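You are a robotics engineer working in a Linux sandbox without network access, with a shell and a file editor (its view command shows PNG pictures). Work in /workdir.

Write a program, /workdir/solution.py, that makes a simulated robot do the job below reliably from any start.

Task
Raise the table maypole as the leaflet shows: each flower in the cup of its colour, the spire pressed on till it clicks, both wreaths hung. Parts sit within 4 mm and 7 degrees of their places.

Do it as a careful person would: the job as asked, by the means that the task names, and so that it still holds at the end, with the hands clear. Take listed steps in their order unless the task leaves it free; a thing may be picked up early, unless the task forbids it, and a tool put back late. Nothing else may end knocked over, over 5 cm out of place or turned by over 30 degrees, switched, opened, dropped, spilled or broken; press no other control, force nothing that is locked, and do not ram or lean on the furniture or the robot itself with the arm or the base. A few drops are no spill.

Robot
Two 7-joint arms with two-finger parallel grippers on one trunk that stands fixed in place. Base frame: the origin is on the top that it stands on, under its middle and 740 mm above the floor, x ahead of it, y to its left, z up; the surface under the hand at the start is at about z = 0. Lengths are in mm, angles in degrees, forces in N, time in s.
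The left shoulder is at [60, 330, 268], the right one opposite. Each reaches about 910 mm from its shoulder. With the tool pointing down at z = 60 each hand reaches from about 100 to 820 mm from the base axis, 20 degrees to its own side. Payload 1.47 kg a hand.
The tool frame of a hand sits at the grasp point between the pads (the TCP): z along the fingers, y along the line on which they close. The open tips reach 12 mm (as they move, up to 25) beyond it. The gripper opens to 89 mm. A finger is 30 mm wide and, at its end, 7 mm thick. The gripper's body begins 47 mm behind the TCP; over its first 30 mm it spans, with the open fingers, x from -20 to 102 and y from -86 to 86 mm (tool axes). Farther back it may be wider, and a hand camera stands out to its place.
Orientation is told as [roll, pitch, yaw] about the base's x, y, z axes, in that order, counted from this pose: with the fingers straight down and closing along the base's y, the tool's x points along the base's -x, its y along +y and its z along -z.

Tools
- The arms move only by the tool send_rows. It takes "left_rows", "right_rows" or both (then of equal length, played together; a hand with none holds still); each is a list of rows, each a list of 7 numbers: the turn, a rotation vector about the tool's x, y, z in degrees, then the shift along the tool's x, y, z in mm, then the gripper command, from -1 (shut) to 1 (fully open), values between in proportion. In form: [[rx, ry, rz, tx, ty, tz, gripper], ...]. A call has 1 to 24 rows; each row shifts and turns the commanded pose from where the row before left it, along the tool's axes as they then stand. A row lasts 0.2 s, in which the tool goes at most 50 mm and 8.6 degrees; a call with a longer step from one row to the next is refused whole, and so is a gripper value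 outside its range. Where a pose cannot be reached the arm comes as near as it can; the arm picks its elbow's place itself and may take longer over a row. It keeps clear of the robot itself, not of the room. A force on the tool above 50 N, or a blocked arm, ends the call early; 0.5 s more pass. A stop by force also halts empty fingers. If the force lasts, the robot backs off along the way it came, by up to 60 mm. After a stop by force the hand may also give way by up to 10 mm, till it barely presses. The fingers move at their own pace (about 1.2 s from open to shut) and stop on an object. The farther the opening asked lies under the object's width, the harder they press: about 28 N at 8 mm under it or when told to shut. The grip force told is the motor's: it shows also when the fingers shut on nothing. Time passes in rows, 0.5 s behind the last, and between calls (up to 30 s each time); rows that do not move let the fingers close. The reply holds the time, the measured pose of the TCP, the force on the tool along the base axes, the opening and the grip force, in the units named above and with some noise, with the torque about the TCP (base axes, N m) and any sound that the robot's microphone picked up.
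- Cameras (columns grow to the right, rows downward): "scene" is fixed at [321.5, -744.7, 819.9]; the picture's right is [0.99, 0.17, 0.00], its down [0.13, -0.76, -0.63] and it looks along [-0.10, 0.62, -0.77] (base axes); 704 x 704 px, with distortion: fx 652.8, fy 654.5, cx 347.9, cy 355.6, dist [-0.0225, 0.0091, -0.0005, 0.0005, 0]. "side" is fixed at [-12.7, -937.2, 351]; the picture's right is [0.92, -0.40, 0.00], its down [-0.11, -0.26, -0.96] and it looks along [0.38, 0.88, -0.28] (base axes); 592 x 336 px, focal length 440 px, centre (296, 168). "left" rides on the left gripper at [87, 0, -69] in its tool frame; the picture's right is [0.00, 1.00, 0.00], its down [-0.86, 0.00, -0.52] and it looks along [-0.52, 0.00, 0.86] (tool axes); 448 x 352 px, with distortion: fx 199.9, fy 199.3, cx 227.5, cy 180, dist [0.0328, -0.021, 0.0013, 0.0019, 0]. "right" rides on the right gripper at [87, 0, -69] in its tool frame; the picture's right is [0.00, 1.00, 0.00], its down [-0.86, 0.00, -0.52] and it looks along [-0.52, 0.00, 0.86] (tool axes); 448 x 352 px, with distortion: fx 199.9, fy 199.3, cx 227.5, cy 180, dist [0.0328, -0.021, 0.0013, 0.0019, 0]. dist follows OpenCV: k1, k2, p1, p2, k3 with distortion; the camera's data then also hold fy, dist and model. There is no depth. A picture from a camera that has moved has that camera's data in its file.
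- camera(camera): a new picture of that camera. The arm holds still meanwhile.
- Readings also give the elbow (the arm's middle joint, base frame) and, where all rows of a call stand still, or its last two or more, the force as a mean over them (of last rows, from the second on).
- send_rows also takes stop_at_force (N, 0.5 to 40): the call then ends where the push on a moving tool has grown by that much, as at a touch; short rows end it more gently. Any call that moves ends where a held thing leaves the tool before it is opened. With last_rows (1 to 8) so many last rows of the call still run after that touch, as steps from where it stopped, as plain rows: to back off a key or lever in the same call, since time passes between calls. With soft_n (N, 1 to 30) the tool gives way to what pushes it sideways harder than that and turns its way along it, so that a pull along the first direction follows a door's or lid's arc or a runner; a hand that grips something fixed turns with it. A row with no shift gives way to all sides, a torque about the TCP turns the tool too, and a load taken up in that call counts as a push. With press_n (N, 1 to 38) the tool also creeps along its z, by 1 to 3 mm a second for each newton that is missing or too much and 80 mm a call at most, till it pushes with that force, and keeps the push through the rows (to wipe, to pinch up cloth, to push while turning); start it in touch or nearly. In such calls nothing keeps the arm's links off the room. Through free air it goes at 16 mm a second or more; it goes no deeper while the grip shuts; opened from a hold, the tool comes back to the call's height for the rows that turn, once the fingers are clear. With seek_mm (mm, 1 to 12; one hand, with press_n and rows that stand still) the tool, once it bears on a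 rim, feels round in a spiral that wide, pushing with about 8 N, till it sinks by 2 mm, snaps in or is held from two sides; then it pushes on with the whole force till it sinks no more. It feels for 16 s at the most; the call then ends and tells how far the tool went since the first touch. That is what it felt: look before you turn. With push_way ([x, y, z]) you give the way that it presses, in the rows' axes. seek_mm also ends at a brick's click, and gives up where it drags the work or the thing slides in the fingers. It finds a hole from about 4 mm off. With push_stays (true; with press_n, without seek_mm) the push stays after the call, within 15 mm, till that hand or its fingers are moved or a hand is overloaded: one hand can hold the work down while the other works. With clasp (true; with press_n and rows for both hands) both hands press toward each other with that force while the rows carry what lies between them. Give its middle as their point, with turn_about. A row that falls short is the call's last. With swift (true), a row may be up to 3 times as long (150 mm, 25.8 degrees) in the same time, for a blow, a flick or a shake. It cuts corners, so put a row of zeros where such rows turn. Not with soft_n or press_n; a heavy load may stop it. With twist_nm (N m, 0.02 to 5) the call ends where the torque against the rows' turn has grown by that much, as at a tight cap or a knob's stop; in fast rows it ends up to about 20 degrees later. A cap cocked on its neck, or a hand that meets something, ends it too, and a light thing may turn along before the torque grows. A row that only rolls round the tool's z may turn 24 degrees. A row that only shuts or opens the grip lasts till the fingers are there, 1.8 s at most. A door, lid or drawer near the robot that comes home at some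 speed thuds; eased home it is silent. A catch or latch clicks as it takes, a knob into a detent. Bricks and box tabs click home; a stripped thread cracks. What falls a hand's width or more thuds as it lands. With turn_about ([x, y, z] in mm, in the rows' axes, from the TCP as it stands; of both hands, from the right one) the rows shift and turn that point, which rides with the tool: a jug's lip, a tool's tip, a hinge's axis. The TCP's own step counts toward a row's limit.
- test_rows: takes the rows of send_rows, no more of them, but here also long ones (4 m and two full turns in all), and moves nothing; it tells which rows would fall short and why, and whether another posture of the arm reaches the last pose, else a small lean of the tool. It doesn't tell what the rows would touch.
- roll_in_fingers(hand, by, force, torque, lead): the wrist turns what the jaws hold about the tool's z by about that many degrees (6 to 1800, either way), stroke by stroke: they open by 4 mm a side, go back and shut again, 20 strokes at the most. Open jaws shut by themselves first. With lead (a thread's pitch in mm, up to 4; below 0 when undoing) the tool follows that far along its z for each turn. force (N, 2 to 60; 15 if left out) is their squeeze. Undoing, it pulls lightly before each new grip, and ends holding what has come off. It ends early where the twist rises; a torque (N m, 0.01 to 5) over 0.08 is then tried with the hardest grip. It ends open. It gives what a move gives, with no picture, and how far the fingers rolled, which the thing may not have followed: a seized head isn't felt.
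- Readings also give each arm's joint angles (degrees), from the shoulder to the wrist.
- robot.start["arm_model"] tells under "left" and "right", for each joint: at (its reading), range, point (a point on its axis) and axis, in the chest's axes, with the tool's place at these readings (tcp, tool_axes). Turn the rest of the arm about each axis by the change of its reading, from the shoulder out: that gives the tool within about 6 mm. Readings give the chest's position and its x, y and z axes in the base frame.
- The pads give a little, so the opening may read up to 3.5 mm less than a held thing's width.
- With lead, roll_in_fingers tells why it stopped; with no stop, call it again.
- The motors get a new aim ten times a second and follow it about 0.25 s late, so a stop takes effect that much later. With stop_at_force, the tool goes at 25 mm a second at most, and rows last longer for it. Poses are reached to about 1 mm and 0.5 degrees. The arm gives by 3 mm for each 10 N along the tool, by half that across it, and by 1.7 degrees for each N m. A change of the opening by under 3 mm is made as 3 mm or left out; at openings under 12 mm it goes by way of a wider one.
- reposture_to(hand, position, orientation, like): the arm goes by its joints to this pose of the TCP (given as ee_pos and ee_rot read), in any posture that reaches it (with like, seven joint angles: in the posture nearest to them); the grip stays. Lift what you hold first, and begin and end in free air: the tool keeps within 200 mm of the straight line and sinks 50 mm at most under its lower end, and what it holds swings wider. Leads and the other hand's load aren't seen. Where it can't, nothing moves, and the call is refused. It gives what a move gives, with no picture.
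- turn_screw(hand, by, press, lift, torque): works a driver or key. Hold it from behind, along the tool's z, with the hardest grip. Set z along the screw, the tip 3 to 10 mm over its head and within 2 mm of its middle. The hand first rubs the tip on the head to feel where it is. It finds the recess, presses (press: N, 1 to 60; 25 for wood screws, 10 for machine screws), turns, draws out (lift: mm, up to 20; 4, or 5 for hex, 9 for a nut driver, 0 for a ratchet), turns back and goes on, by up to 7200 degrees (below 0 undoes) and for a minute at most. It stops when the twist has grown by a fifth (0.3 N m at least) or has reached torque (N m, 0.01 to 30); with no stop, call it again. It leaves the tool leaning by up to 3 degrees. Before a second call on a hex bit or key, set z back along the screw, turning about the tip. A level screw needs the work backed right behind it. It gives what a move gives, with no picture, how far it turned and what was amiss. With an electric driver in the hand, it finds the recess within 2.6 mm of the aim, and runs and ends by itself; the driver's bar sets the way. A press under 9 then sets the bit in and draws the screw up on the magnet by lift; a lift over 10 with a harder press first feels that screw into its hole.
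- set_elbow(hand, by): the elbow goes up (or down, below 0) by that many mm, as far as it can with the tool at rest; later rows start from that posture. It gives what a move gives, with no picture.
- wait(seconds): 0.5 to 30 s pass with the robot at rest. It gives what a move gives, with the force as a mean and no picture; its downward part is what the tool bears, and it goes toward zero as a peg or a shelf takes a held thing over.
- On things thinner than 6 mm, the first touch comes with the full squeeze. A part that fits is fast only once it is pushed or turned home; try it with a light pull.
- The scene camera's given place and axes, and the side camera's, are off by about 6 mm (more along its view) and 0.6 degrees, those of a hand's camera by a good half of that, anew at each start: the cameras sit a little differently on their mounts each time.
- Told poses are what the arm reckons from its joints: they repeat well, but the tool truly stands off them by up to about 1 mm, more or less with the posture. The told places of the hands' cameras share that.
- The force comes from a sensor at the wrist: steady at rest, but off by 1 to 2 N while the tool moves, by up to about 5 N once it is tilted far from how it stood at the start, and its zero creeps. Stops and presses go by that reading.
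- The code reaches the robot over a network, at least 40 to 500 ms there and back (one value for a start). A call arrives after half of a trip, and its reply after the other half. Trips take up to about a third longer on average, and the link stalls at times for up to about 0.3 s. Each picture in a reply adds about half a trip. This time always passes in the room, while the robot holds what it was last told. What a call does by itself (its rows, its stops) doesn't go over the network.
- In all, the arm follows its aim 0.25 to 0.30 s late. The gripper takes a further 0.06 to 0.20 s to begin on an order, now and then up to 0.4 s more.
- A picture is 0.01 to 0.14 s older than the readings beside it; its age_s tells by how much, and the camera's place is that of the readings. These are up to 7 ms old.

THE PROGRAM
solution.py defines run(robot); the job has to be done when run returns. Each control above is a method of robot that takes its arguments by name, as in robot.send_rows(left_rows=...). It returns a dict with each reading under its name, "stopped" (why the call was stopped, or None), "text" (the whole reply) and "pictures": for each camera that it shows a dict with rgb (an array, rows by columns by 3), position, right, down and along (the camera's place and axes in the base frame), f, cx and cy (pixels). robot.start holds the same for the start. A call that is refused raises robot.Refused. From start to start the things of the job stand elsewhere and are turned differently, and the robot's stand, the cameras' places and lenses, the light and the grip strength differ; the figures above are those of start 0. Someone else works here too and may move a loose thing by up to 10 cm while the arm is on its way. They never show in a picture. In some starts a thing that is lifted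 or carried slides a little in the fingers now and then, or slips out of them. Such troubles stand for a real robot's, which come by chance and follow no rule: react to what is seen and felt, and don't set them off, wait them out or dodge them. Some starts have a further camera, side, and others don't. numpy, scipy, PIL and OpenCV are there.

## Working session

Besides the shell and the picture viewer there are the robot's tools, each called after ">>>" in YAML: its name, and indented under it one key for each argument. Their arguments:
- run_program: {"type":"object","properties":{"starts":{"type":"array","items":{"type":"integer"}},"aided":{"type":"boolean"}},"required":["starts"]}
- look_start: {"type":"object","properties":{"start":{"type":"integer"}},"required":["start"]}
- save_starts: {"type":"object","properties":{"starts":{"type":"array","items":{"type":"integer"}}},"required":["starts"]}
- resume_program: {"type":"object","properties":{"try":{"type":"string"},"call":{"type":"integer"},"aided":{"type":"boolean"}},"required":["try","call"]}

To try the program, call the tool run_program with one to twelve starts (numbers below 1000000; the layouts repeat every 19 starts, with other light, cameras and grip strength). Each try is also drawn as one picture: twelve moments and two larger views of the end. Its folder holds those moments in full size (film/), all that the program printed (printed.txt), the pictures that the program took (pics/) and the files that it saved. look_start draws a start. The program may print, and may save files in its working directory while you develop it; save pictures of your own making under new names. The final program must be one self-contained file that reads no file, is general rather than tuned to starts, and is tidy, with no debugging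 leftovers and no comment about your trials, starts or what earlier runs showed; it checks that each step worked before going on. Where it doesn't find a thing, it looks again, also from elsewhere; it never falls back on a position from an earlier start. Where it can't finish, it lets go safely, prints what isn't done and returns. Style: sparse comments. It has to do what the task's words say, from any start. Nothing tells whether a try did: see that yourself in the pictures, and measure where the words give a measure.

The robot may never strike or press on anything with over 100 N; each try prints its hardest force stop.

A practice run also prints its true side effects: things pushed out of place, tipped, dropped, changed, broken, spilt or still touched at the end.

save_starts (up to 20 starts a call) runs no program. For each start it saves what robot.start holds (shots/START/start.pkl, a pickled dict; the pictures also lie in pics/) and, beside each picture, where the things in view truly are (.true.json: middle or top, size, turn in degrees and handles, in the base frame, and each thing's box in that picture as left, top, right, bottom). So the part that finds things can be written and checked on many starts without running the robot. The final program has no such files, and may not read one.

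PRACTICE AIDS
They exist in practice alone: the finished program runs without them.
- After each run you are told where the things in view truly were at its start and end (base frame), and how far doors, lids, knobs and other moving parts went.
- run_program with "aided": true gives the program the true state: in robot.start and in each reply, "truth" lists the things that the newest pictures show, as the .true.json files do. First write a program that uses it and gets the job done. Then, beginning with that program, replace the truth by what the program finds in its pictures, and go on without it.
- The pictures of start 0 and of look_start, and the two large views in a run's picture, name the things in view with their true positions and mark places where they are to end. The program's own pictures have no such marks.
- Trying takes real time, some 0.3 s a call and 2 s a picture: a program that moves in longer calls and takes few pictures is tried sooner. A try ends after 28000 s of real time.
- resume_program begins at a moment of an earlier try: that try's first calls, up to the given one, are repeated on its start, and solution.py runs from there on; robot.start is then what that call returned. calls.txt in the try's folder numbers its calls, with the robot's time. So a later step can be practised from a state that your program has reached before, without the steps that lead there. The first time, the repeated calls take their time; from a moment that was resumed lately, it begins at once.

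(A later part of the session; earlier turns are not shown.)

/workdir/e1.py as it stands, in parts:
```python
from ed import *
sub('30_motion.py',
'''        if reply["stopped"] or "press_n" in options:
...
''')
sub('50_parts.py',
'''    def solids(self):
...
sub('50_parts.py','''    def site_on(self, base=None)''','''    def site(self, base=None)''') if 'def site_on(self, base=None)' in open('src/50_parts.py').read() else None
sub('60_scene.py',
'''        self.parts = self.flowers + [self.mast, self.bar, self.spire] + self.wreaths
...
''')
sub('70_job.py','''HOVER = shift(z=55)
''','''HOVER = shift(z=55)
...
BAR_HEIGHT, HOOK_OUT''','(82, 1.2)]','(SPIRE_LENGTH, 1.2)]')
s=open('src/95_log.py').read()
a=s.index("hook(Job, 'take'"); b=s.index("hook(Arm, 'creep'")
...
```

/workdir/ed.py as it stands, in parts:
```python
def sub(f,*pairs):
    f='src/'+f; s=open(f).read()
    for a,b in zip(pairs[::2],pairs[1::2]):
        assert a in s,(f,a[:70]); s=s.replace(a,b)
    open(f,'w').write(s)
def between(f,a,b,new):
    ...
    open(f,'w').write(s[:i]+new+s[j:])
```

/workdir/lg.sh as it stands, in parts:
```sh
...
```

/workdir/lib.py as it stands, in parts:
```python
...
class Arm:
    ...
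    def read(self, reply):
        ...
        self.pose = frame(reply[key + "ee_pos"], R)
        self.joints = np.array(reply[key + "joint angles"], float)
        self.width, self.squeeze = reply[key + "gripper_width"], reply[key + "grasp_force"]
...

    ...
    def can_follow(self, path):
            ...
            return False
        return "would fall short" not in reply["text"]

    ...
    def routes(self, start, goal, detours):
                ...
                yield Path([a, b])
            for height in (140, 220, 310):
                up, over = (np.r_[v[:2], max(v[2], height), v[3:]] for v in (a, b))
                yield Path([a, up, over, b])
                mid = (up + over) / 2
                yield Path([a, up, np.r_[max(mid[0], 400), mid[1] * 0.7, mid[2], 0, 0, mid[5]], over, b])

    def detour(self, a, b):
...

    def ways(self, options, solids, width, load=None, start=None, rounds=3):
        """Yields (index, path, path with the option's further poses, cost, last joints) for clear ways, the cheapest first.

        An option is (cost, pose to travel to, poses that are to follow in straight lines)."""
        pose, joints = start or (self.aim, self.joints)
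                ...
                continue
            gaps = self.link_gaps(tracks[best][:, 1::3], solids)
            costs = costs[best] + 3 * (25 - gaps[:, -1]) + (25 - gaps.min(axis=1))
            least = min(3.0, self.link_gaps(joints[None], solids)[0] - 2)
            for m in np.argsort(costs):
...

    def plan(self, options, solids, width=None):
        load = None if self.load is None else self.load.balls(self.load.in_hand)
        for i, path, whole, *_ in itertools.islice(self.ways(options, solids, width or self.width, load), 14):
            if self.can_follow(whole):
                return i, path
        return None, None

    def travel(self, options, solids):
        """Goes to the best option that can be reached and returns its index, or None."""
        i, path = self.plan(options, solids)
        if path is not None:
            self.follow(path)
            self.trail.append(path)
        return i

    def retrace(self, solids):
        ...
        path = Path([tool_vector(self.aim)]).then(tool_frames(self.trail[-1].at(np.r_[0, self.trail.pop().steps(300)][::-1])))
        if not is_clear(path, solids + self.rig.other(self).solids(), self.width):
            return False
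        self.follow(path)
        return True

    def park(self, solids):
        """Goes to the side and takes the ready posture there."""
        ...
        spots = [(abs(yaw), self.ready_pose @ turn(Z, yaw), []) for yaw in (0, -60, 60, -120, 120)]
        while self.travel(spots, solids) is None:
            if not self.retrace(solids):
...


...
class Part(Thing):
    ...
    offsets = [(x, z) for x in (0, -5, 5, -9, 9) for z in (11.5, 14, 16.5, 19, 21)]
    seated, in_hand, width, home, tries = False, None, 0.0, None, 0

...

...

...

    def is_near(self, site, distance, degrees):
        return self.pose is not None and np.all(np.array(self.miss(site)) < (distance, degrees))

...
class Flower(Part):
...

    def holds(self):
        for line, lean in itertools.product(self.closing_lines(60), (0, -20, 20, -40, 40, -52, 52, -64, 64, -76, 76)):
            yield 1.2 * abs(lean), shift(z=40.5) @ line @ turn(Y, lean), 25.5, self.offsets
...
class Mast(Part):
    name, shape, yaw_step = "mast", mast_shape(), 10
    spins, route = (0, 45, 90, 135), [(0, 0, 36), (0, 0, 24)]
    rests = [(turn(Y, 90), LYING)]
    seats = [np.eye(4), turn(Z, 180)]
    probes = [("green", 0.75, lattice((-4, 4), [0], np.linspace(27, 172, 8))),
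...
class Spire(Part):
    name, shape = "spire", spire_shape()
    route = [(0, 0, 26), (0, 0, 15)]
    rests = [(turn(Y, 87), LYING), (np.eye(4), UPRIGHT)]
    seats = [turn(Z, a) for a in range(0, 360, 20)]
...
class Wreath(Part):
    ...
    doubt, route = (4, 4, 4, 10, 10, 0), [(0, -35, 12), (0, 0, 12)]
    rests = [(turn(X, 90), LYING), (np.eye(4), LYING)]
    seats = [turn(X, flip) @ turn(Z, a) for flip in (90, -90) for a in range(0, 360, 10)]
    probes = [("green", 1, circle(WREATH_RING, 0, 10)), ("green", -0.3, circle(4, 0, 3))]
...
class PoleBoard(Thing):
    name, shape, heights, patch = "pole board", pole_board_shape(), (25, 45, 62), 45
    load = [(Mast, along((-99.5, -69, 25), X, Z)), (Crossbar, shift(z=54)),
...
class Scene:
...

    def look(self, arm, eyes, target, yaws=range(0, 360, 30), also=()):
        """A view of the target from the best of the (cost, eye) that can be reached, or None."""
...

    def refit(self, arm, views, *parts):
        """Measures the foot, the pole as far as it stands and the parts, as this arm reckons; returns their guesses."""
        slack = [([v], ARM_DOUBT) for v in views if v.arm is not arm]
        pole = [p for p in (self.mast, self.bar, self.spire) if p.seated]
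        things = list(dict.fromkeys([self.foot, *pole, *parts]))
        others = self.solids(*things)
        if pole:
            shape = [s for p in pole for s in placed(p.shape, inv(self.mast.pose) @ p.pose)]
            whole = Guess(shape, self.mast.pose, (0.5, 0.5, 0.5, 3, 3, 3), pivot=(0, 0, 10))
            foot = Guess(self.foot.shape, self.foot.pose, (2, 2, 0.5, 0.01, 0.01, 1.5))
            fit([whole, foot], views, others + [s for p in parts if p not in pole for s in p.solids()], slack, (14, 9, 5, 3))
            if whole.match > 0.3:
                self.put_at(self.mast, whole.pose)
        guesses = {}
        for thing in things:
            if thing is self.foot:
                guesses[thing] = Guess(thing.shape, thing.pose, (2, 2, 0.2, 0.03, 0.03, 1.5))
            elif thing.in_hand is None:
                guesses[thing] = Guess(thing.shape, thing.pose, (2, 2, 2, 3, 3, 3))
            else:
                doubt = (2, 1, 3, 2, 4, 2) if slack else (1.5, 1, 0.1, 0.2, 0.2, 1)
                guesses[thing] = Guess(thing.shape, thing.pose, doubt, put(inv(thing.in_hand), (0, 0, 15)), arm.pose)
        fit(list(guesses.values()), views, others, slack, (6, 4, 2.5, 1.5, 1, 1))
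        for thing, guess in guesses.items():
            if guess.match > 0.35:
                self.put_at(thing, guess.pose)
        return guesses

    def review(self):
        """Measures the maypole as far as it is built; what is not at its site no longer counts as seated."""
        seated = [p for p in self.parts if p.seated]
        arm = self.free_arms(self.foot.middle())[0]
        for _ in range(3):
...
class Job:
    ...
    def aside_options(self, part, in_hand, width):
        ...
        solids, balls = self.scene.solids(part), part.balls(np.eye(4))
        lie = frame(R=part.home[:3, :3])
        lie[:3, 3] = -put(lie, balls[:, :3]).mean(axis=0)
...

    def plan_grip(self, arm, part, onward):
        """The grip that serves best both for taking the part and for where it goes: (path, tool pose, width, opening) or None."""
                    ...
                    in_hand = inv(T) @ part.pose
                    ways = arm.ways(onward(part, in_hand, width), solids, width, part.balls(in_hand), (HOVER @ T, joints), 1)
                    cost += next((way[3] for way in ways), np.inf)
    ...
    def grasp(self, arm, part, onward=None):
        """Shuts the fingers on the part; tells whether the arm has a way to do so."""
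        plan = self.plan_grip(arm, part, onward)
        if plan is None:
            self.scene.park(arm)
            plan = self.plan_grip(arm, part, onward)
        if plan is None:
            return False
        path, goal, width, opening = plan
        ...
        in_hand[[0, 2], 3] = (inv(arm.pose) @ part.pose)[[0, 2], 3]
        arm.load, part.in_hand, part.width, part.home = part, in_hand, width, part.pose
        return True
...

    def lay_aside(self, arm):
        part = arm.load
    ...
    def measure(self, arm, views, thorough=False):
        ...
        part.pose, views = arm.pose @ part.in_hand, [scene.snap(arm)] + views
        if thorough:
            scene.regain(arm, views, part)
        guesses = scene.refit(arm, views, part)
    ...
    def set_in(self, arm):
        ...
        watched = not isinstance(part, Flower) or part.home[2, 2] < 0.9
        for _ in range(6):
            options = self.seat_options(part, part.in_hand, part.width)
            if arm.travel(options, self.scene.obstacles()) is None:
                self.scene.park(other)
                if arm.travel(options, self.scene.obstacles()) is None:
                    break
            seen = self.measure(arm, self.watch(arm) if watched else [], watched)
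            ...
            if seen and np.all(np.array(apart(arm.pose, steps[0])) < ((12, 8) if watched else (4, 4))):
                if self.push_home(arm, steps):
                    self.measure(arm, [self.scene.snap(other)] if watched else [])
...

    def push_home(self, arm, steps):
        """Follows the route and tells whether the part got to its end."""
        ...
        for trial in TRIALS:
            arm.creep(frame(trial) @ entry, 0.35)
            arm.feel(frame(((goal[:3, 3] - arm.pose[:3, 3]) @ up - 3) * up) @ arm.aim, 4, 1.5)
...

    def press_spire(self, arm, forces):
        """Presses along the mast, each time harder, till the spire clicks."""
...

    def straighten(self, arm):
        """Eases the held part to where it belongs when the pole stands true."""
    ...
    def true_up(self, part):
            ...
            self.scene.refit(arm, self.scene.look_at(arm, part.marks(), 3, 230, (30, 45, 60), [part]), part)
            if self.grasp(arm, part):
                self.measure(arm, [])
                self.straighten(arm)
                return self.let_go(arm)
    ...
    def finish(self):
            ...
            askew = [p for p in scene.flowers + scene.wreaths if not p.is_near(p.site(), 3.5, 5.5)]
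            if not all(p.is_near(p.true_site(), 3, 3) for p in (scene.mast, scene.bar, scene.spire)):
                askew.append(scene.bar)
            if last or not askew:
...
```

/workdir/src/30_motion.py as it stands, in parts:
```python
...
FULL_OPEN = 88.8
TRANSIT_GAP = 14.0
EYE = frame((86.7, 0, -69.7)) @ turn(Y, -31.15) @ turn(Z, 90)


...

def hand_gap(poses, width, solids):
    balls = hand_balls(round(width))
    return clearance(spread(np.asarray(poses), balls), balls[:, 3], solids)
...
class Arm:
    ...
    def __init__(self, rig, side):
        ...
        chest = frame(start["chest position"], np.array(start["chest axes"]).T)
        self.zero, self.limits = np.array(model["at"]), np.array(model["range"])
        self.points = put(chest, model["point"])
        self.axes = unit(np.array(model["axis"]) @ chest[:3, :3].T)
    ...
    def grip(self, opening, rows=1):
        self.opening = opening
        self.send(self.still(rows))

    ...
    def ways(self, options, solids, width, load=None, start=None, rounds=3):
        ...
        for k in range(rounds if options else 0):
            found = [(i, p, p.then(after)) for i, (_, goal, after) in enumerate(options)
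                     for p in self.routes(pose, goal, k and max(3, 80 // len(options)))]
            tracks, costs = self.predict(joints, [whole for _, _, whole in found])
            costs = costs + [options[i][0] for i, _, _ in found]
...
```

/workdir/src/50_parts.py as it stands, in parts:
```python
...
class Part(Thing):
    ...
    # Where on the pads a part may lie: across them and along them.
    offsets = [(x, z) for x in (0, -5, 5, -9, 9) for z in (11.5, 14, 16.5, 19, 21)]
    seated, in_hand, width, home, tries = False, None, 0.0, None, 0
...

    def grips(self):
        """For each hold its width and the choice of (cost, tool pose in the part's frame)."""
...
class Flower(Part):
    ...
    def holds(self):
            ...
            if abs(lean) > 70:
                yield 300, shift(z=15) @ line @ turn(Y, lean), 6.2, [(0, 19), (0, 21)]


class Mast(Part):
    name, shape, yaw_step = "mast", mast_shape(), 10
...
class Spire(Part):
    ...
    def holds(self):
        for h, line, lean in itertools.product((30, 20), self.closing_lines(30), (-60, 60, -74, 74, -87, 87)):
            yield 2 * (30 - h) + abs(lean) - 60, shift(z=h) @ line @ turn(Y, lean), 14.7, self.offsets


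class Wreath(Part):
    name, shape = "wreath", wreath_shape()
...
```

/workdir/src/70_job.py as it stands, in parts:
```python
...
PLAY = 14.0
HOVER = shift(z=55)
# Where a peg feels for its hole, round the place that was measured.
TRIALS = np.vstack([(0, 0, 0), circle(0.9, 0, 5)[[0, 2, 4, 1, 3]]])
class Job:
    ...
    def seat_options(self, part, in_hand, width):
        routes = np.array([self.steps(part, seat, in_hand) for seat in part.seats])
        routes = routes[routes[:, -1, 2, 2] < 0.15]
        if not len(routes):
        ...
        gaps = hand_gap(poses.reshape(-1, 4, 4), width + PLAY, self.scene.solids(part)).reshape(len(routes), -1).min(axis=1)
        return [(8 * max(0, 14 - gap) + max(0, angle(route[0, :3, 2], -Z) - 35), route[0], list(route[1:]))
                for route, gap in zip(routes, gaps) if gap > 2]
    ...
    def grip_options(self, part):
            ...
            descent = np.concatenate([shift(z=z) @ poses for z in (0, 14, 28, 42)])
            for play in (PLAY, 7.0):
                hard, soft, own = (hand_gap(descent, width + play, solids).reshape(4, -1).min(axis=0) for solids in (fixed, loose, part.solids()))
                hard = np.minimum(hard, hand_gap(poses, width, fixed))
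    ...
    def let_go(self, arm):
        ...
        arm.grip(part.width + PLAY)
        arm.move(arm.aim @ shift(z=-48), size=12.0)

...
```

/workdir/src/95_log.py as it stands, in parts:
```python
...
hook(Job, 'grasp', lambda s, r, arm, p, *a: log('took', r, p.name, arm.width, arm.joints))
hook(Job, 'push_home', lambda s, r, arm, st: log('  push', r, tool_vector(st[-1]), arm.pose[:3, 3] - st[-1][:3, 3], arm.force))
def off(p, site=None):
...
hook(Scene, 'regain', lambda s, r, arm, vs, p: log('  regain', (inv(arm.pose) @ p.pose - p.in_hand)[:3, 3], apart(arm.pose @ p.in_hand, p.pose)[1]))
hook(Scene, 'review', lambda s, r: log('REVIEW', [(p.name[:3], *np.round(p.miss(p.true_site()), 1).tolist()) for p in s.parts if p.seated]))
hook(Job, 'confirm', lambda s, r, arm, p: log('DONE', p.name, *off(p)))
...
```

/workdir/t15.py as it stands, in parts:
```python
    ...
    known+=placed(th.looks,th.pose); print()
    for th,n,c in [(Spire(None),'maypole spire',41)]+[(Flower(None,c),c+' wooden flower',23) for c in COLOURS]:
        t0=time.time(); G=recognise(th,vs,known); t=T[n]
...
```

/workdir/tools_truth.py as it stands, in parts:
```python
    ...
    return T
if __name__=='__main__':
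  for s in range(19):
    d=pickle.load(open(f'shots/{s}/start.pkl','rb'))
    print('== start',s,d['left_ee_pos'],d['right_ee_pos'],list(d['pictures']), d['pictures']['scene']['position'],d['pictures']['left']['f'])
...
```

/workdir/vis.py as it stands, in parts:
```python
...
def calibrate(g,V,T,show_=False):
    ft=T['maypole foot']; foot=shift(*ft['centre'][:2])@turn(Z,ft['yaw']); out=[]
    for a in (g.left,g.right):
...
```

```bash
cd /workdir && cat > e2.py <<'E'
from ed import *
sub('30_motion.py',
'''            for height in (140, 220, 310):
                up, over = (np.r_[v[:2], max(v[2], height), v[3:]] for v in (a, b))
                yield Path([a, up, over, b])
                mid = (up + over) / 2
                yield Path([a, up, np.r_[max(mid[0], 400), mid[1] * 0.7, mid[2], 0, 0, mid[5]], over, b])
''','''            for height in (140, 220, 305, 390):
                up, over = (np.r_[v[:2], max(v[2], height), v[3:]] for v in (a, b))
                yield Path([a, up, over, b])
                mid = (up + over) / 2
                yield Path([a, up, np.r_[max(mid[0] + 30, 410), mid[1] * 0.7, mid[2], 0, 0, mid[5]], over, b])
''',
'''start=None, rounds=3):''','''start=None, rounds=3, spare=()):''',
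'''An option is (cost, pose to travel to, poses that are to follow in straight lines)."""''',
'''An option is (cost, pose to travel to, poses that are to follow in straight lines). The arm may not end in the spare room."""''',
'''            gaps = self.link_gaps(tracks[best][:, 1::3], solids)
''','''            gaps = self.link_gaps(tracks[best][:, 1::3], solids)
            gaps[:, -1] = np.minimum(gaps[:, -1], self.link_gaps(tracks[best][:, -1], spare))
''',
'''    def plan(self, options, solids, width=None):
        load = None if self.load is None else self.load.balls(self.load.in_hand)
        for i, path, whole, *_ in itertools.islice(self.ways(options, solids, width or self.width, load), 14):
            if self.can_follow(whole):
                return i, path
        return None, None

    def travel(self, options, solids):
        """Goes to the best option that can be reached and returns its index, or None."""
        i, path = self.plan(options, solids)
        if path is not None:
            self.follow(path)
            self.trail.append(path)
        return i
''','''    def travel(self, options, solids, **limits):
        """Goes to the best option that can be reached and returns its index, or None."""
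        load = self.load and self.load.balls(self.load.in_hand)
        for i, path, whole, *_ in itertools.islice(self.ways(options, solids, self.width, load, **limits), 14):
            if self.can_follow(whole):
                self.follow(path)
                self.trail.append(path)
                return i
        return None
''',
'''        while self.travel(spots, solids) is None:''','''        while self.travel(spots, solids, rounds=6) is None:''',
'''        if not is_clear(path, solids + self.rig.other(self).solids(), self.width):
            return False
''','''        if not (is_clear(path, solids + self.rig.other(self).solids(), self.width) and self.can_follow(path)):
            return False
''')
between('60_scene.py','    def look(self','    def park(','''    def look(self, arm, eyes, target, yaws=range(0, 360, 30), spare=()):
        """A view of the target from the best of the (cost, eye) that can be reached, or None."""
        solids, now = self.obstacles(), tool_vector(arm.aim)
        arm.open_wide(solids)
        options = [(cost + c, T, []) for cost, eye in eyes for c, T in eye_poses(eye, target, yaws)]
        options.sort(key=lambda o: o[0] + 0.15 * np.linalg.norm(o[1][:3, 3] - now[:3]) + 0.3 * abs(wrap(tool_vector(o[1])[5] - now[5])))
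        if options:
            gaps = hand_gap([T for _, T, _ in options], arm.width, solids + self.rig.other(arm).solids() + list(spare))
            options = [o for o, gap in zip(options, gaps) if gap > 18]
        for batch in (options[:16], options[16:136:4], options[136:400:8], options[18:400:10], options[400::20]):
            if arm.travel(batch, solids, rounds=2, spare=spare) is not None:
                return self.snap(arm)
        return None

    def look_at(self, arm, marks, count, far=175, rises=(50, 65), but=(), spare=()):
        """Views of the marks from places well apart, where as few as may be are hidden."""
        target, views = marks.mean(axis=0), []
        screens = self.solids(*but) + self.rig.other(arm).solids()
        rays = [put(turn(Z, a) @ turn(Y, -rise), X) for a in self.rig.dice.uniform(0, 20) + np.arange(0, 360, 20) for rise in rises]
        for back in (0, 80, 170):
            hidden = [np.mean(hits(target + (far + back) * ray, marks, screens).min(axis=1) < 0.97) for ray in rays]
            while len(views) < count:
                eyes = []
                for ray, share in zip(rays, hidden):
                    parallax = min([90 - abs(90 - angle(ray, v.pose[:3, 3] - target)) for v in views], default=90)
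                    if parallax > 20 and share < 0.8:
                        eyes.append((200 * share + 2.5 * max(0, 55 - parallax), target + (far + back) * ray))
                view = self.look(arm, eyes, target, spare=spare)
                if view is None:
                    break
                views.append(view)
            if len(views) >= min(count, 2):
                break
        return views

''')
between('60_scene.py','    def refit(','    def review(','''    def refit(self, arm, views, *parts):
        """Measures the foot, the pole as far as it stands and the parts, as this arm reckons; returns their guesses."""
        slack = [([v], ARM_DOUBT) for v in views if v.arm is not arm]
        pole = [p for p in (self.mast, self.bar, self.spire) if p.seated]
        things = list(dict.fromkeys([self.foot, *pole, *parts]))
        others = self.solids(*things)
        if pole:
            shape = [s for p in pole for s in placed(p.shape, inv(self.mast.pose) @ p.pose)]
            whole = Guess(shape, self.mast.pose, (0.5, 0.5, 0.2, 3, 3, 3), pivot=(0, 0, 10))
            foot = Guess(self.foot.shape, self.foot.pose, (2, 2, 0.2, 0.01, 0.01, 1.5))
            fit([whole, foot], views, others + [s for p in parts if p not in pole for s in p.solids()], slack, (14, 9, 5, 3))
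            if foot.match > 0.35:
                self.put_at(self.foot, foot.pose)
            if whole.match > 0.3:
                self.put_at(self.mast, whole.pose)
        guesses = {}
        for thing in things:
            if thing is self.foot:
                guesses[thing] = Guess(thing.shape, thing.pose, (2, 2, 0.2, 0.03, 0.03, 1.5))
            elif thing.seated:
                thing.settle()
                guesses[thing] = Guess(thing.shape, thing.pose, thing.play, thing.pivot)
            else:
                doubt = (2, 1, 3, 2, 4, 2) if slack else (1.5, 1, 0.1, 0.2, 0.2, 1)
                guesses[thing] = Guess(thing.shape, thing.pose, doubt, put(inv(thing.in_hand), (0, 0, 15)), arm.pose)
        fit(list(guesses.values()), views, others, slack, (6, 4, 2.5, 1.5, 1, 1))
        for thing, guess in guesses.items():
            if guess.match > 0.35:
                self.put_at(thing, guess.pose)
        return guesses

''')
sub('50_parts.py','''    def is_near(self, site''','''    def settle(self):
        """Sets its pose back on its seat, turned as it is."""
        site = self.site()
        self.pose = frame(put(site @ self.seat(site), self.pivot) - self.pose[:3, :3] @ self.pivot, self.pose[:3, :3])

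    def is_near(self, site''',
'''    seated, in_hand, width''','''    # How it may move when seated: mm and degrees, about its pivot.
    play, pivot = (1, 1, 1, 2.5, 2.5, 4), (0, 0, 8)
    seated, in_hand, width''',
'''    route = [(0, 0, 26), (0, 0, 15)]
''','''    play, route = (1, 1, 1.5, 1, 1, 0), [(0, 0, 26), (0, 0, 15)]
''',
'''    rests = [(turn(X, 90), LYING), (np.eye(4), LYING)]
''','''    play, pivot = (2, 2, 2, 3, 3, 3), (0, 0, 0)
    rests = [(turn(X, 90), LYING), (np.eye(4), LYING)]
''',
'''    spins, route = (0, 45, 90, 135), [(0, 0, 36), (0, 0, 24)]
''','''    spins, route = (0, 45, 90, 135), [(0, 0, 36), (0, 0, 24)]
    play = (1, 1, 0.3, 2, 2, 1.5)
''')
sub('60_scene.py','''                thing.settle()
''','''                thing.settle()
''')
sub('50_parts.py','''    def holds(self):
        for h, line, lean in itertools.product((30, 20)''','''    def settle(self):
        self.pose = self.site()

    def holds(self):
        for h, line, lean in itertools.product((30, 20)''')
sub('70_job.py','''        lie = frame(R=part.home[:3, :3])''','''        lie = frame(R=part.home[:3, :3])''',
'''        """Shuts the fingers on the part; tells whether the arm has a way to do so."""
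        plan = self.plan_grip(arm, part, onward)
        if plan is None:
            self.scene.park(arm)
            plan = self.plan_grip(arm, part, onward)
''','''        """Shuts the fingers on the part; tells whether the arm has a way to do so."""
        part.home = part.pose
        plan = self.plan_grip(arm, part, onward, 1)
        if plan is None:
            self.scene.park(arm)
            plan = self.plan_grip(arm, part, onward, 3)
''','part.width, part.home = part, in_hand, width, part.pose','part.width = part, in_hand, width',
'def plan_grip(self, arm, part, onward):','def plan_grip(self, arm, part, onward, rounds):','(HOVER @ T, joints), 1)','(HOVER @ T, joints), rounds)',
'''        if thorough:
            scene.regain''','''        if thorough and len(views) > 1:
            scene.regain''',
'''            if arm.travel(options, self.scene.obstacles()) is None:
                self.scene.park(other)
                if arm.travel(options, self.scene.obstacles()) is None:
''','''            if arm.travel(options, self.scene.obstacles()) is None:
                self.scene.park(other)
                if arm.travel(options, self.scene.obstacles(), rounds=8) is None:
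''',
'''        for _ in range(6):
            options = self.seat_options''','''        for attempt in range(6):
            options = self.seat_options''',
'self.push_home(arm, steps):','self.push_home(arm, steps, 1 + attempt % 3 / 2):',
'def push_home(self, arm, steps):','def push_home(self, arm, steps, scatter):',
'frame(trial) @ entry','frame(scatter * trial) @ entry',
'''            if not all(p.is_near(p.true_site(), 3, 3) for p in (scene.mast, scene.bar, scene.spire)):
''','''            if not all(p.is_near(p.true_site(), 3, 5.5) for p in [scene.bar] + scene.wreaths):
''',
'''            if self.grasp(arm, part):
                self.measure(arm, [])
''','''            if self.grasp(arm, part):
''')
sub('95_log.py',"lambda s, r, arm, st: log('  push'","lambda s, r, arm, st, *a: log('  push'",
"log('REVIEW', [(p.name[:3], *np.round(p.miss(p.true_site()), 1).tolist()) for p in s.parts if p.seated])",
"log('REVIEW', *['%s%s%.0f' % (p.name[:3], np.round(off(p, p.true_site())[0]).astype(int), p.miss(p.true_site())[1]) for p in s.parts if p.seated])")
E
python e2.py; cat > dry.py <<'E'
"""Kinematic dry run of the planner on true layouts: python dry.py START [seed]"""
from vis import *
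import lib,sys
from tools_truth import truth
np.set_printoptions(precision=0,suppress=True,linewidth=170)
class Fake:
    Refused=KeyError
    def __init__(s,start): s.start=start; s.state=dict(start); s.calls=0; s.want=0
    def run(s,side,rows):
        a=getattr(s.rig,side); q=a.joints[None].copy(); T=a.aim.copy(); worst=0
        for r in rows:
            T=T@frame(r[3:6],turn(r[:3])[:3,:3])
            for _ in range(4+int(np.linalg.norm(r[3:6])/15+np.linalg.norm(r[:3])/3)): q,m=a.step_toward(q,T[None]); q=np.clip(q,a.limits[:,0],a.limits[:,1])
            worst=max(worst,m[0])
        return a,q,worst
    def test_rows(s,**k):
        (n,rows),=k.items(); return {'text':'would fall short' if s.run(n[:-5],rows)[2]>5 else ''}
    def out(s,a,q):
        p,R,_,_=a.forward(q); k=a.side+'_'
        s.state.update({k+'ee_pos':p[0],k+'ee_rot':Rotation.from_matrix(R[0]@DOWN).as_euler('xyz',degrees=True),k+'joint angles':q[0],'stopped':None}); return dict(s.state)
    def send_rows(s,**k):
        s.calls+=1; n=[x for x in k if x.endswith('_rows')][0]; a,q,_=s.run(n[:-5],k[n]); w=(k[n][-1][6]+1)/2*FULL_OPEN
        s.state[a.side+'_gripper_width']=w if w>1 else s.want; r=s.out(a,q)
        if 'press_n' in k: r['heard']='snap'
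        return r
    def reposture_to(s,hand,like,**k): return s.out(getattr(s.rig,hand),np.array([like]))
def layout(s,seed,sc):
    T={}
    for (n,c),t in truth(s).items(): T[n]=t
    dice=np.random.default_rng(seed)
    fl=lambda n:shift(*T[n]['centre'][:2])@turn(Z,T[n]['yaw'])
    sc.foot.pose=fl('maypole foot'); kit=fl('pole board')@shift(0,-45); sc.pole_board.pose=kit
    sc.flower_board.pose=kit@shift(-600,45); sc.leaflet.pose=kit@shift(-300,301)
    for p,(_,M) in zip([sc.mast,sc.bar]+sc.wreaths,sc.pole_board.load): p.pose=kit@M
    def lie(p,c,tilt,mid):
        best=None
        for _ in range(30):
            P=turn(Z,dice.uniform(0,360))@turn(Y,tilt)@turn(Z,dice.uniform(0,360)); P[:3,3]=np.array(c)-put(P,(0,0,mid))
            b=p.balls(P); g=clearance(b[None,:,:3]+(0,0,3),0,sc.solids(p))[0]
            if best is None or g>best[0]: best=(g,P)
            if g>0.5: break
        p.pose=best[1]; return best[0]
    for p in sc.flowers:
        t=T.get(p.colour+' wooden flower') or dict(centre=(150,150+20*COLOURS.index(p.colour),23),yaw=0,tilt=0)
        p.pose=frame(np.array(t['centre'])-(0,0,23))@turn(Z,t['yaw'])
        if t['tilt']>30: lie(p,t['centre'],76,23)
    lie(sc.spire,T['maypole spire']['centre'] if 'maypole spire' in T else (400,420,19),87,41)
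    if seed:
        for p in [sc.flowers[i] for i in dice.choice(7,2,replace=False)]:
            c0=p.pose[:3,3].copy()
            for _ in range(50):
                c=c0+np.r_[dice.uniform(-70,70,2),0]; on=np.all(np.abs(put(inv(sc.flower_board.pose),c)[:2])<(145,160))
                if lie(p,(c[0],c[1],18 if on else 9),76,23)>0.5: break
class V:
    def __init__(s,arm): s.arm=arm; s.pose=arm.pose@EYE
def main(s,seed):
    r=Fake(pickle.load(open(f'shots/{s}/start.pkl','rb'))); j=Job(r); r.rig=j.rig; sc=j.scene; layout(s,seed,sc); notes=[]
    for a in (j.rig.left,j.rig.right): j.rig.read(r.out(a,a.ready_joints[None]))
    j.explored=True; j.recover=lambda:[j.lay_aside(a) for a in (j.rig.left,j.rig.right) if a.load]
    sc.snap=lambda arm:V(arm); sc.find=lambda *a,**k:True; sc.regain=lambda *a:None
    def fake_fit(gs,*a,**k):
        for g in gs: g.match,g.total=0.9,200
    lib.fit=fake_fit
    def wrap_(o,n,after):
        f=getattr(o,n)
        def g(*a,**k): x=f(*a,**k); after(x,*a); return x
        setattr(o,n,g)
    def planned(x,arm,p,on,*a):
        if x: r.want=x[2]
        else: notes.append(f'{arm.side[0]}:nogrip({p.name}{"" if on==j.seat_options else " aside" if on else " true"})')
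    wrap_(j,'plan_grip',planned)
    wrap_(j,'watch',lambda x,arm: len(x)<2 and notes.append(f'watch({arm.load.name})={len(x)}'))
    wrap_(sc,'inspect',lambda x,arm,p: x or notes.append(f'{arm.side[0]}:noinspect({p.name})'))
    def laid(x,arm): notes.append('ASIDE'); 
    _lg=j.let_go
    def let_go(arm):
        p=arm.load; _lg(arm)
        low=p.balls(p.pose)[:,2].min()
        if low<0: p.pose=shift(z=-low)@p.pose
    j.let_go=let_go
    wrap_(j,'lay_aside',laid)
    for a in (j.rig.left,j.rig.right): wrap_(a,'park',lambda x,so,a=a: np.abs(a.joints-a.ready_joints).max()>=25 and notes.append(a.side[0]+':nopark'))
    t=time.time()
    for k in range(4):
        try: j.work(); break
        except Trouble as e: notes.append('TROUBLE '+str(e))
    else: notes.append('FAILED')
    if 'FAILED' not in notes:
        done=[]; wrap_(j,'straighten',lambda *a:done.append(1)); j.true_up(sc.bar); done or notes.append('NO TRUE-UP')
        wrap_(j,'press_spire',lambda *a:done.append(2)); _f=Arm.feel; Arm.feel=lambda s,g,force=5,size=3:_f(s,g,force,size) or force==3
        j.press_from_above(); Arm.feel=_f; 2 in done or notes.append('NO TOP PRESS')
        sc.park(j.rig.left,j.rig.right)
    print(s,seed,'%.0fs'%(time.time()-t),r.calls,' '.join(notes),flush=True)
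    return j
if __name__=='__main__':
    for s in eval(sys.argv[1]): main(s,int(sys.argv[2]) if len(sys.argv)>2 else 0)
E
export OMP_NUM_THREADS=1 OPENBLAS_NUM_THREADS=1; timeout 560 python dry.py "[4,7]"
```

```text
4 0 53s 299 r:nogrip(wreath) TROUBLE the right arm fell short r:nogrip(wreath)
7 0 43s 291 r:nogrip(wreath)
```

```bash
cd /workdir && cat > t19.py <<'E'
import dry,traceback
from dry import *
pg=Job.plan_grip
def dbg(j,arm,part,onward,rounds):
    r=pg(j,arm,part,onward,rounds)
    if r is None or part.name=='wreath':
        G=j.grip_options(part); print('plan',part.name,rounds,r and tool_vector(r[1]),len(G),arm.joints)
    if r is None:
        for c,T,wd,op in G[:8:2]:
            H=inv(T)@part.pose; o=onward(part,H,wd)
            for i,path,whole,cost,q in itertools.islice(arm.ways([(c,HOVER@T,[T,HOVER@T])],j.scene.obstacles(),op),1):
                found=[(i,p.then(a),p) for i,(_,g,a) in enumerate(o) for p in arm.routes(HOVER@T,g,0)]
                if not found: print('  no seats'); continue
                tr,cs=arm.predict(q,[p for _,p,_ in found]); ok=np.flatnonzero(np.isfinite(cs)); so=j.scene.solids(part)+j.rig.other(arm).solids()
                print('  ',tool_vector(T),tool_vector(o[0][1]),len(ok),[(int(found[k][2].knots[:,2].max()),int(arm.link_gaps(tr[k],so).min()),int(is_clear(found[k][2],so,wd,part.balls(H)))) for k in ok[:12]])
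    return r
Job.plan_grip=dbg
fo=Arm.follow
def follow(s,path,*a,**k):
    q=s.joints.copy()
    try: return fo(s,path,*a,**k)
    except Trouble: print('short',q,s.joints,path.knots,s.predict(q,[path])[0][0][::6]); raise
Arm.follow=follow
main(4,0)
E
export OMP_NUM_THREADS=1 OPENBLAS_NUM_THREADS=1; python t19.py
```

```text
plan wreath 1 None 8 [-27.   5.  35. 132.  -7.  52. -75.]
   [ 396. -299.   64.   -0.    0.   91.] [ 301.  105.  138.  -70.   39. -119.] 26 [(162, 25, 0), (162, 25, 0), (220, 25, 0), (220, 25, 0), (169, 25, 0), (169, 25, 0), (220, 25, 0), (220, 25, 0), (305, 25, 0), (305, 25, 0), (175, 25, 0), (175, 25, 0)]
   [ 396. -247.   64.   -0.    0.   91.] [302. 107. 175. -17.  10.  61.] 18 [(175, 25, 0), (220, 25, 0), (220, 25, 0), (305, 25, 0), (305, 25, 0), (390, 25, 0), (175, 25, 0), (175, 25, 0), (169, 25, 0), (220, 25, 0), (220, 25, 0), (305, 25, 0)]
   [ 396. -247.   64.   -0.    0.  -89.] [ 301.  104.  181.   -9.    5. -119.] 20 [(181, 20, 0), (181, 25, 0), (220, 25, 0), (305, 25, 0), (390, 25, 0), (175, 25, 0), (175, 25, 0), (220, 25, 0), (220, 25, 0), (305, 25, 0), (390, 25, 0), (169, 25, 0)]
   [ 396. -299.   64.   -0.    0.  -89.] [299. 102. 133. -79.  44.  61.] 34 [(162, 25, 0), (162, 25, 0), (220, 25, 0), (220, 25, 0), (162, 25, 0), (162, 25, 0), (220, 25, 0), (220, 25, 0), (169, 25, 0), (169, 25, 0), (220, 25, 0), (220, 25, 0)]
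plan wreath 3 [ 396. -247.   64.   -0.    0.  -89.] 8 [ -37.  -23.    8.  124.    3.   79. -141.]
short [ 52.  66.  27.  26. -22. 131.   4.] [ 55.  65.  16.  25. -14. 131.   1.] [[ 344.  115.  186.  -35.   19. -120.]
 [ 350.  121.  188.  -35.   19. -119.]] [[ 52.  66.  27.  26. -22. 131.   4.]
 [ 55.  67.  18.  23. -16. 132.   1.]
 [ 57.  66.   7.  22.  -8. 132.  -1.]
 [ 58.  67.   2.  20.  -4. 133.  -3.]
 [ 59.  69.  -1.  17.  -1. 134.  -4.]
 [ 59.  70.  -2.  14.  -1. 135.  -4.]
 [ 59.  72.  -3.  12.  -0. 136.  -4.]
 [ 59.  68.  -3.  19.   0. 133.  -4.]]
short [ 35.  57.  46.  57. -29. 118.  14.] [ 55.  65.  16.  25. -14. 131.   1.] [[ 335.   94.  151.  -35.   19. -119.]
 [ 350.  121.  188.  -35.   19. -119.]] [[ 35.  57.  46.  57. -29. 118.  14.]
 [ 37.  58.  46.  54. -30. 119.  13.]
 [ 38.  59.  45.  51. -30. 121.  13.]
 [ 40.  60.  45.  47. -31. 123.  12.]
 [ 42.  62.  44.  42. -31. 125.  11.]
 [ 45.  64.  43.  35. -32. 128.   9.]
 [ 50.  68.  38.  25. -31. 132.   6.]
 [ 58.  59.  -0.  36.  -2. 125.  -3.]]
plan wreath 1 None 8 [  4. -33.   2. 165.   1.  48.  95.]
   [ 398. -409.   64.   -0.    0.   91.] [194. -89. 138.  70. -39.  61.] 20 [(175, 20, 0), (175, 19, 0), (220, 25, 0), (220, 22, 0), (305, 25, 0), (305, 25, 0), (390, 25, 0), (390, 25, 0), (175, 20, 0), (220, 25, 0), (181, 25, 0), (181, 25, 0)]
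   [ 397. -357.   64.   -0.    0.   91.] [ 192.  -91.  175.   17.  -10. -119.] 8 [(175, 11, 0), (175, 11, 0), (220, 10, 0), (220, 11, 0), (305, 10, 0), (305, 11, 0), (390, 11, 0), (390, 12, 0)]
   [ 397. -357.   64.   -0.    0.  -89.] [194. -88. 181.   9.  -5.  61.] 24 [(181, 25, 0), (220, 25, 0), (305, 25, 0), (390, 25, 0), (181, 25, 0), (181, 25, 0), (220, 25, 0), (220, 25, 0), (305, 25, 0), (305, 25, 0), (390, 25, 0), (390, 25, 0)]
   [ 398. -409.   64.   -0.    0.  -89.] [ 196.  -86.  133.   79.  -44. -119.] 8 [(175, 12, 0), (175, 11, 0), (220, 15, 0), (220, 12, 0), (305, 18, 0), (305, 13, 0), (390, 21, 0), (390, 15, 0)]
plan wreath 3 [ 398. -409.   64.   -0.    0.  -89.] 8 [ -25.  -23.   -3.  124.   -1.   79. -137.]
4 0 53s 299 r:nogrip(wreath) TROUBLE the right arm fell short r:nogrip(wreath)
```

```bash
cd /workdir && cat > e3.py <<'E'
from ed import *
sub('30_motion.py',
'''            found = [(i, p, p.then(after)) for i, (_, goal, after) in enumerate(options)
                     for p in self.routes(pose, goal, k and max(3, 80 // len(options)))]
''','''            found = []
            for i, (_, goal, after) in enumerate(options):
                gate = frame(35 * unit(goal[:3, 3] - after[0][:3, 3])) @ goal if after else goal
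                paths = [p.then([goal]) for p in self.routes(pose, gate, k and max(3, 80 // len(options)))]
                found += [(i, p, p.then(after)) for p in paths]
''',
'''        self.points = put(chest''','''        self.limits[3, 0] = max(self.limits[3, 0], LEAST_BEND)
        self.points = put(chest''',
'''TRANSIT_GAP = 14.0
''','''TRANSIT_GAP = 14.0
LEAST_BEND = 42.0
''','np.array(model["range"])','np.array(model["range"], float)')
sub('70_job.py','route[0], list(route[1:]))','route[0], [*route[1:], route[-1] @ RETREAT])',
'arm.move(arm.aim @ shift(z=-48), size=12.0)','arm.move(arm.aim @ RETREAT, size=12.0)',
'HOVER = shift(z=55)\n','HOVER, RETREAT = shift(z=55), shift(z=-48)\n')
E
python e3.py; sed -i 's/q=np.clip(q,a.limits\[:,0\],a.limits\[:,1\])/q=np.clip(q,a.limits[:,0]-[0,0,0,50,0,0,0],a.limits[:,1])/' dry.py
export OMP_NUM_THREADS=1 OPENBLAS_NUM_THREADS=1; python -c "import vis"; (timeout 570 python dry.py "range(0,10)" > d1.txt 2>&1 &) ; sleep 2; timeout 570 python dry.py "range(10,19)" > d2.txt 2>&1; sleep 5; cat d1.txt d2.txt
```

```text
0 0 42s 209 l:nogrip(red flower) l:nogrip(red flower) r:nogrip(red flower) r:nogrip(red flower) l:nogrip(red flower aside) l:nogrip(red flower aside) r:nogrip(red flower aside) r:nogrip(red flower aside) TROUBLE no way to take the red flower l:nogrip(red flower) l:nogrip(red flower) r:nogrip(red flower) r:nogrip(red flower) l:nogrip(red flower aside) l:nogrip(red flower aside) r:nogrip(red flower aside) r:nogrip(red flower aside) TROUBLE no way to take the red flower l:nogrip(red flower) l:nogrip(red flower) r:nogrip(red flower) r:nogrip(red flower) l:nogrip(red flower aside) l:nogrip(red flower aside) r:nogrip(red flower aside) r:nogrip(red flower aside) TROUBLE no way to take the red flower l:nogrip(red flower)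 l:nogrip(red flower) r:nogrip(red flower) r:nogrip(red flower) l:nogrip(red flower aside) l:nogrip(red flower aside) r:nogrip(red flower aside) r:nogrip(red flower aside) TROUBLE no way to take the red flower FAILED
Traceback (most recent call last):
  File "/workdir/dry.py", line 96, in <module>
    for s in eval(sys.argv[1]): main(s,int(sys.argv[2]) if len(sys.argv)>2 else 0)
                                ~~~~^^^^^^^^^^^^^^^^^^^^^^^^^^^^^^^^^^^^^^^^^^^^^^
  File "/workdir/dry.py", line 57, in main
    r=Fake(pickle.load(open(f'shots/{s}/start.pkl','rb'))); j=Job(r); r.rig=j.rig; sc=j.scene; layout(s,seed,sc); notes=[]
                                                                                               ~~~~~~^^^^^^^^^^^
  File "/workdir/dry.py", line 32, in layout
    sc.foot.pose=fl('maypole foot'); kit=fl('pole board')@shift(0,-45); sc.pole_board.pose=kit
                                         ~~^^^^^^^^^^^^^^
  File "/workdir/dry.py", line 31, in <lambda>
    fl=lambda n:shift(*T[n]['centre'][:2])@turn(Z,T[n]['yaw'])
                       ~^^^
KeyError: 'pole board'
10 0 38s 292 
11 0 36s 291 
12 0 38s 295 
13 0 37s 292 
14 0 43s 291 
15 0 39s 292 
16 0 41s 293 
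Traceback (most recent call last):
  File "/workdir/dry.py", line 96, in <module>
    for s in eval(sys.argv[1]): main(s,int(sys.argv[2]) if len(sys.argv)>2 else 0)
                                ~~~~^^^^^^^^^^^^^^^^^^^^^^^^^^^^^^^^^^^^^^^^^^^^^^
  File "/workdir/dry.py", line 57, in main
    r=Fake(pickle.load(open(f'shots/{s}/start.pkl','rb'))); j=Job(r); r.rig=j.rig; sc=j.scene; layout(s,seed,sc); notes=[]
                                                                                               ~~~~~~^^^^^^^^^^^
  File "/workdir/dry.py", line 32, in layout
    sc.foot.pose=fl('maypole foot'); kit=fl('pole board')@shift(0,-45); sc.pole_board.pose=kit
                                         ~~^^^^^^^^^^^^^^
  File "/workdir/dry.py", line 31, in <lambda>
    fl=lambda n:shift(*T[n]['centre'][:2])@turn(Z,T[n]['yaw'])
                       ~^^^
KeyError: 'pole board'
```

```bash
cd /workdir && cat > e4.py <<'E'
from ed import *
sub('50_parts.py','''                yield 300, shift(z=15) @ line @ turn(Y, lean), 6.2, [(0, 19), (0, 21)]
''','''                yield 300, shift(z=15) @ line @ turn(Y, lean), 6.2, [(0, 19), (0, 21)]
        for hold in self.end_holds(40.7):
            yield 350, hold, 8.4, [(x, 30) for x in (0, -7, 7)]
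''','''    def grips(self):''','''    def end_holds(self, height):
        """Holds from above that close along a lying rod's axis."""
        top = self.up() * (1, 1, 0)
        return [along((0, 0, height), top, np.cross(way, top)) for way in (Z, -Z) if self.up()[2] < 0.5]

    def grips(self):''',
'''            yield 2 * (30 - h) + abs(lean) - 60, shift(z=h) @ line @ turn(Y, lean), 14.7, self.offsets
''','''            yield 2 * (30 - h) + abs(lean) - 60, shift(z=h) @ line @ turn(Y, lean), 14.7, self.offsets
        for hold in self.end_holds(SPIRE_LENGTH / 2):
            yield 350, hold, SPIRE_LENGTH, [(x, z) for x in (0, -6, 6) for z in (11.5, 13)]
''','(11.5, 14, 16.5, 19, 21)]','(11.5, 14, 16.5, 19, 21, 22.3)]')
sub('70_job.py','''            for play in (PLAY, 7.0):
                hard''','''            for play in np.minimum((PLAY, 7.0), FULL_OPEN - width):
                hard''','''        routes = routes[routes[:, -1, 2, 2] < 0.15]''','''        routes = routes[(routes[:, -1, 2, 2] < 0.15) & (np.abs(routes[:, -1, 2, 1]) < 0.5)]''')
sub('30_motion.py','''def hand_gap(poses, width, solids):
    balls = hand_balls(round(width))''','''def hand_gap(poses, width, solids):
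    balls = hand_balls(round(min(width, FULL_OPEN)))''','''        self.opening = opening
        self.send''','''        self.opening = min(opening, FULL_OPEN)
        self.send''')
s=open('dry.py').read()
s=s.replace("kit=fl('pole board')@shift(0,-45);","kit=fl('pole board')@shift(0,-45) if 'pole board' in T else fl('flower board')@shift(600,-45);")
s=s.replace("for k in range(4):","for k in range(3):").replace("' '.join(notes)","' '.join(f'{n}x{notes.count(n)}' if notes.count(n)>1 else n for n in dict.fromkeys(notes))")
open('dry.py','w').write(s)
E
python e4.py; cat > dd.sh <<'E'
#!/bin/bash
export OMP_NUM_THREADS=1 OPENBLAS_NUM_THREADS=1; python -c "import vis"
timeout 575 python dry.py "$1" $3 > d1.txt 2>&1 &
sleep 2; timeout 570 python dry.py "$2" $3 > d2.txt 2>&1; wait; cat d1.txt d2.txt | cut -c1-400
E
chmod +x dd.sh; ./dd.sh "range(0,6)" "[6,7,8,9,17,18]" 0
```

```text
0 0 48s 304 l:nogrip(red flower)x2 r:nogrip(red flower) r:noparkx3 l:noinspect(pink flower)
1 0 38s 296 
2 0 36s 293 
3 0 60s 172 l:nogrip(pink flower)x6 r:nogrip(pink flower)x6 l:nogrip(pink flower aside)x6 r:nogrip(pink flower aside)x6 TROUBLE no way to take the pink flowerx3 FAILED
4 0 41s 292 
5 0 37s 303 
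6 0 39s 290 
7 0 38s 291 
8 0 39s 295 
9 0 40s 294 
17 0 40s 293 
18 0 38s 292 
```

```bash
cd /workdir && cat > t19.py <<'E'
import dry,traceback
from dry import *
pk=Arm.park
def park(s,solids):
    q=s.joints.copy(); n=len(s.trail); pk(s,solids)
    if np.abs(s.joints-s.ready_joints).max()>=25:
        o=s.rig.other(s); print('nopark',s.side,q,n,s.joints,tool_vector(s.pose),'other',o.joints,tool_vector(o.pose), 'gaps',s.link_gaps(s.joints[None],solids+o.solids()),hand_gap([s.pose],s.width,solids+o.solids()))
        found=[p for y in (0,-60,60,-120,120) for p in s.routes(s.aim,s.ready_pose@turn(Z,y),0)]
        tr,c=s.predict(s.joints,found); print(np.isfinite(c).sum(),len(c), [(int(s.link_gaps(tr[k],solids+o.solids()).min()),int(is_clear(found[k],solids+o.solids(),s.width))) for k in np.flatnonzero(np.isfinite(c))][:20]); print(tr[0][::5]); raise SystemExit
Arm.park=park
pg=Job.plan_grip
def dbg(j,arm,part,onward,rounds):
    r=pg(j,arm,part,onward,rounds)
    if r is None:
        G=j.grip_options(part); print('plan',arm.side,part.name,part.middle(),rounds,len(G),arm.joints)
        if rounds==1:
          for c,T,wd,op in sorted(G,key=lambda g:g[0])[:60:6]:
            found=[p.then([HOVER@T,T]) for p in arm.routes(arm.aim,shift(z=90)@T,0)]
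            tr,cs=arm.predict(arm.joints,found); ok=np.flatnonzero(np.isfinite(cs)); so=j.scene.solids()+j.rig.other(arm).solids()
            print('  ',int(c),tool_vector(T),wd,len(ok),[(int(arm.link_gaps(tr[k],so).min()),int(is_clear(found[k],j.scene.solids(part),op))) for k in ok[:5]], tr[0,-1])
        elif sys.argv[1]=='3': raise SystemExit
    return r
Job.plan_grip=dbg
main(int(sys.argv[1]),0)
E
export OMP_NUM_THREADS=1 OPENBLAS_NUM_THREADS=1; python t19.py 0 | cut -c1-330; python t19.py 3 | cut -c1-250
```

```text
plan left red flower [207. 348.  10.] 1 6 [-50. -53.  81. 155.  43.  70. 107.]
   136 [ 200.  340.   36.   -0.   -0. -131.] 25.5 0 [] [ -7. -73.  28. 195.  31.  60.  35.]
plan left red flower [207. 348.  10.] 3 6 [ -25.  -23.   -3.  124.   -1.   79. -137.]
plan right red flower [207. 348.  10.] 1 6 [ 58.  56.  34.  63. -30.  70. -30.]
   136 [ 200.  340.   36.   -0.   -0. -131.] 25.5 3 [(7, 0), (8, 0), (8, 1)] [ 66.  59.  22.  63. -21.  62.  38.]
nopark right [ 80.  58.  -4.  75. -25. 118. 158.] 2 [ 80.  58.  -4.  75. -25. 118. 158.] [252.  25.  76. -74. -16. 102.] other [ 36.  41.  31.  80. -19.  90. -74.] [ 349. -109.  123.   22.   11.   37.] gaps [7.] [10.]
40 80 [(-44, 0), (-97, 0), (-85, 0), (-92, 0), (-108, 0), (-113, 0), (-114, 0), (-108, 0), (-44, 0), (-97, 0), (-84, 0), (-94, 0), (-110, 0), (-114, 0), (-113, 0), (-109, 0), (-44, 0), (-93, 0), (-85, 0), (-93, 0)]
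[[ 80.  58.  -4.  75. -25. 118. 158.]
 [ 81.  41.  -6.  89. -25. 116. 166.]
 [ 81.  22. -10. 111. -26. 103. 186.]
 [ 79.   3. -15. 127. -29.  95. 204.]
 [ 74. -16. -18. 139. -34.  92. 219.]
 [ 66. -33. -22. 145. -38.  90. 231.]
 [ 56. -45. -26. 146. -40.  90. 238.]
 [ 47. -50. -34. 141. -40.  89. 243.]
 [ 43. -47. -43. 130. -36.  88. 249.]]
plan left pink flower [77.  9. 29.] 1 3 [  97.   -3.  -42.  146.   23.   50. -142.]
   65 [  91.    9.   44.   -1.   40. -178.] 25.5 7 [(25, 0), (25, 0), (25, 0), (25, 0), (25, 0)] [ 116.   14.  -53.  145.   55.   63. -338.]
plan left pink flower [77.  9. 29.] 3 3 [ -25.  -23.   -3.  124.   -1.   79. -137.]
```

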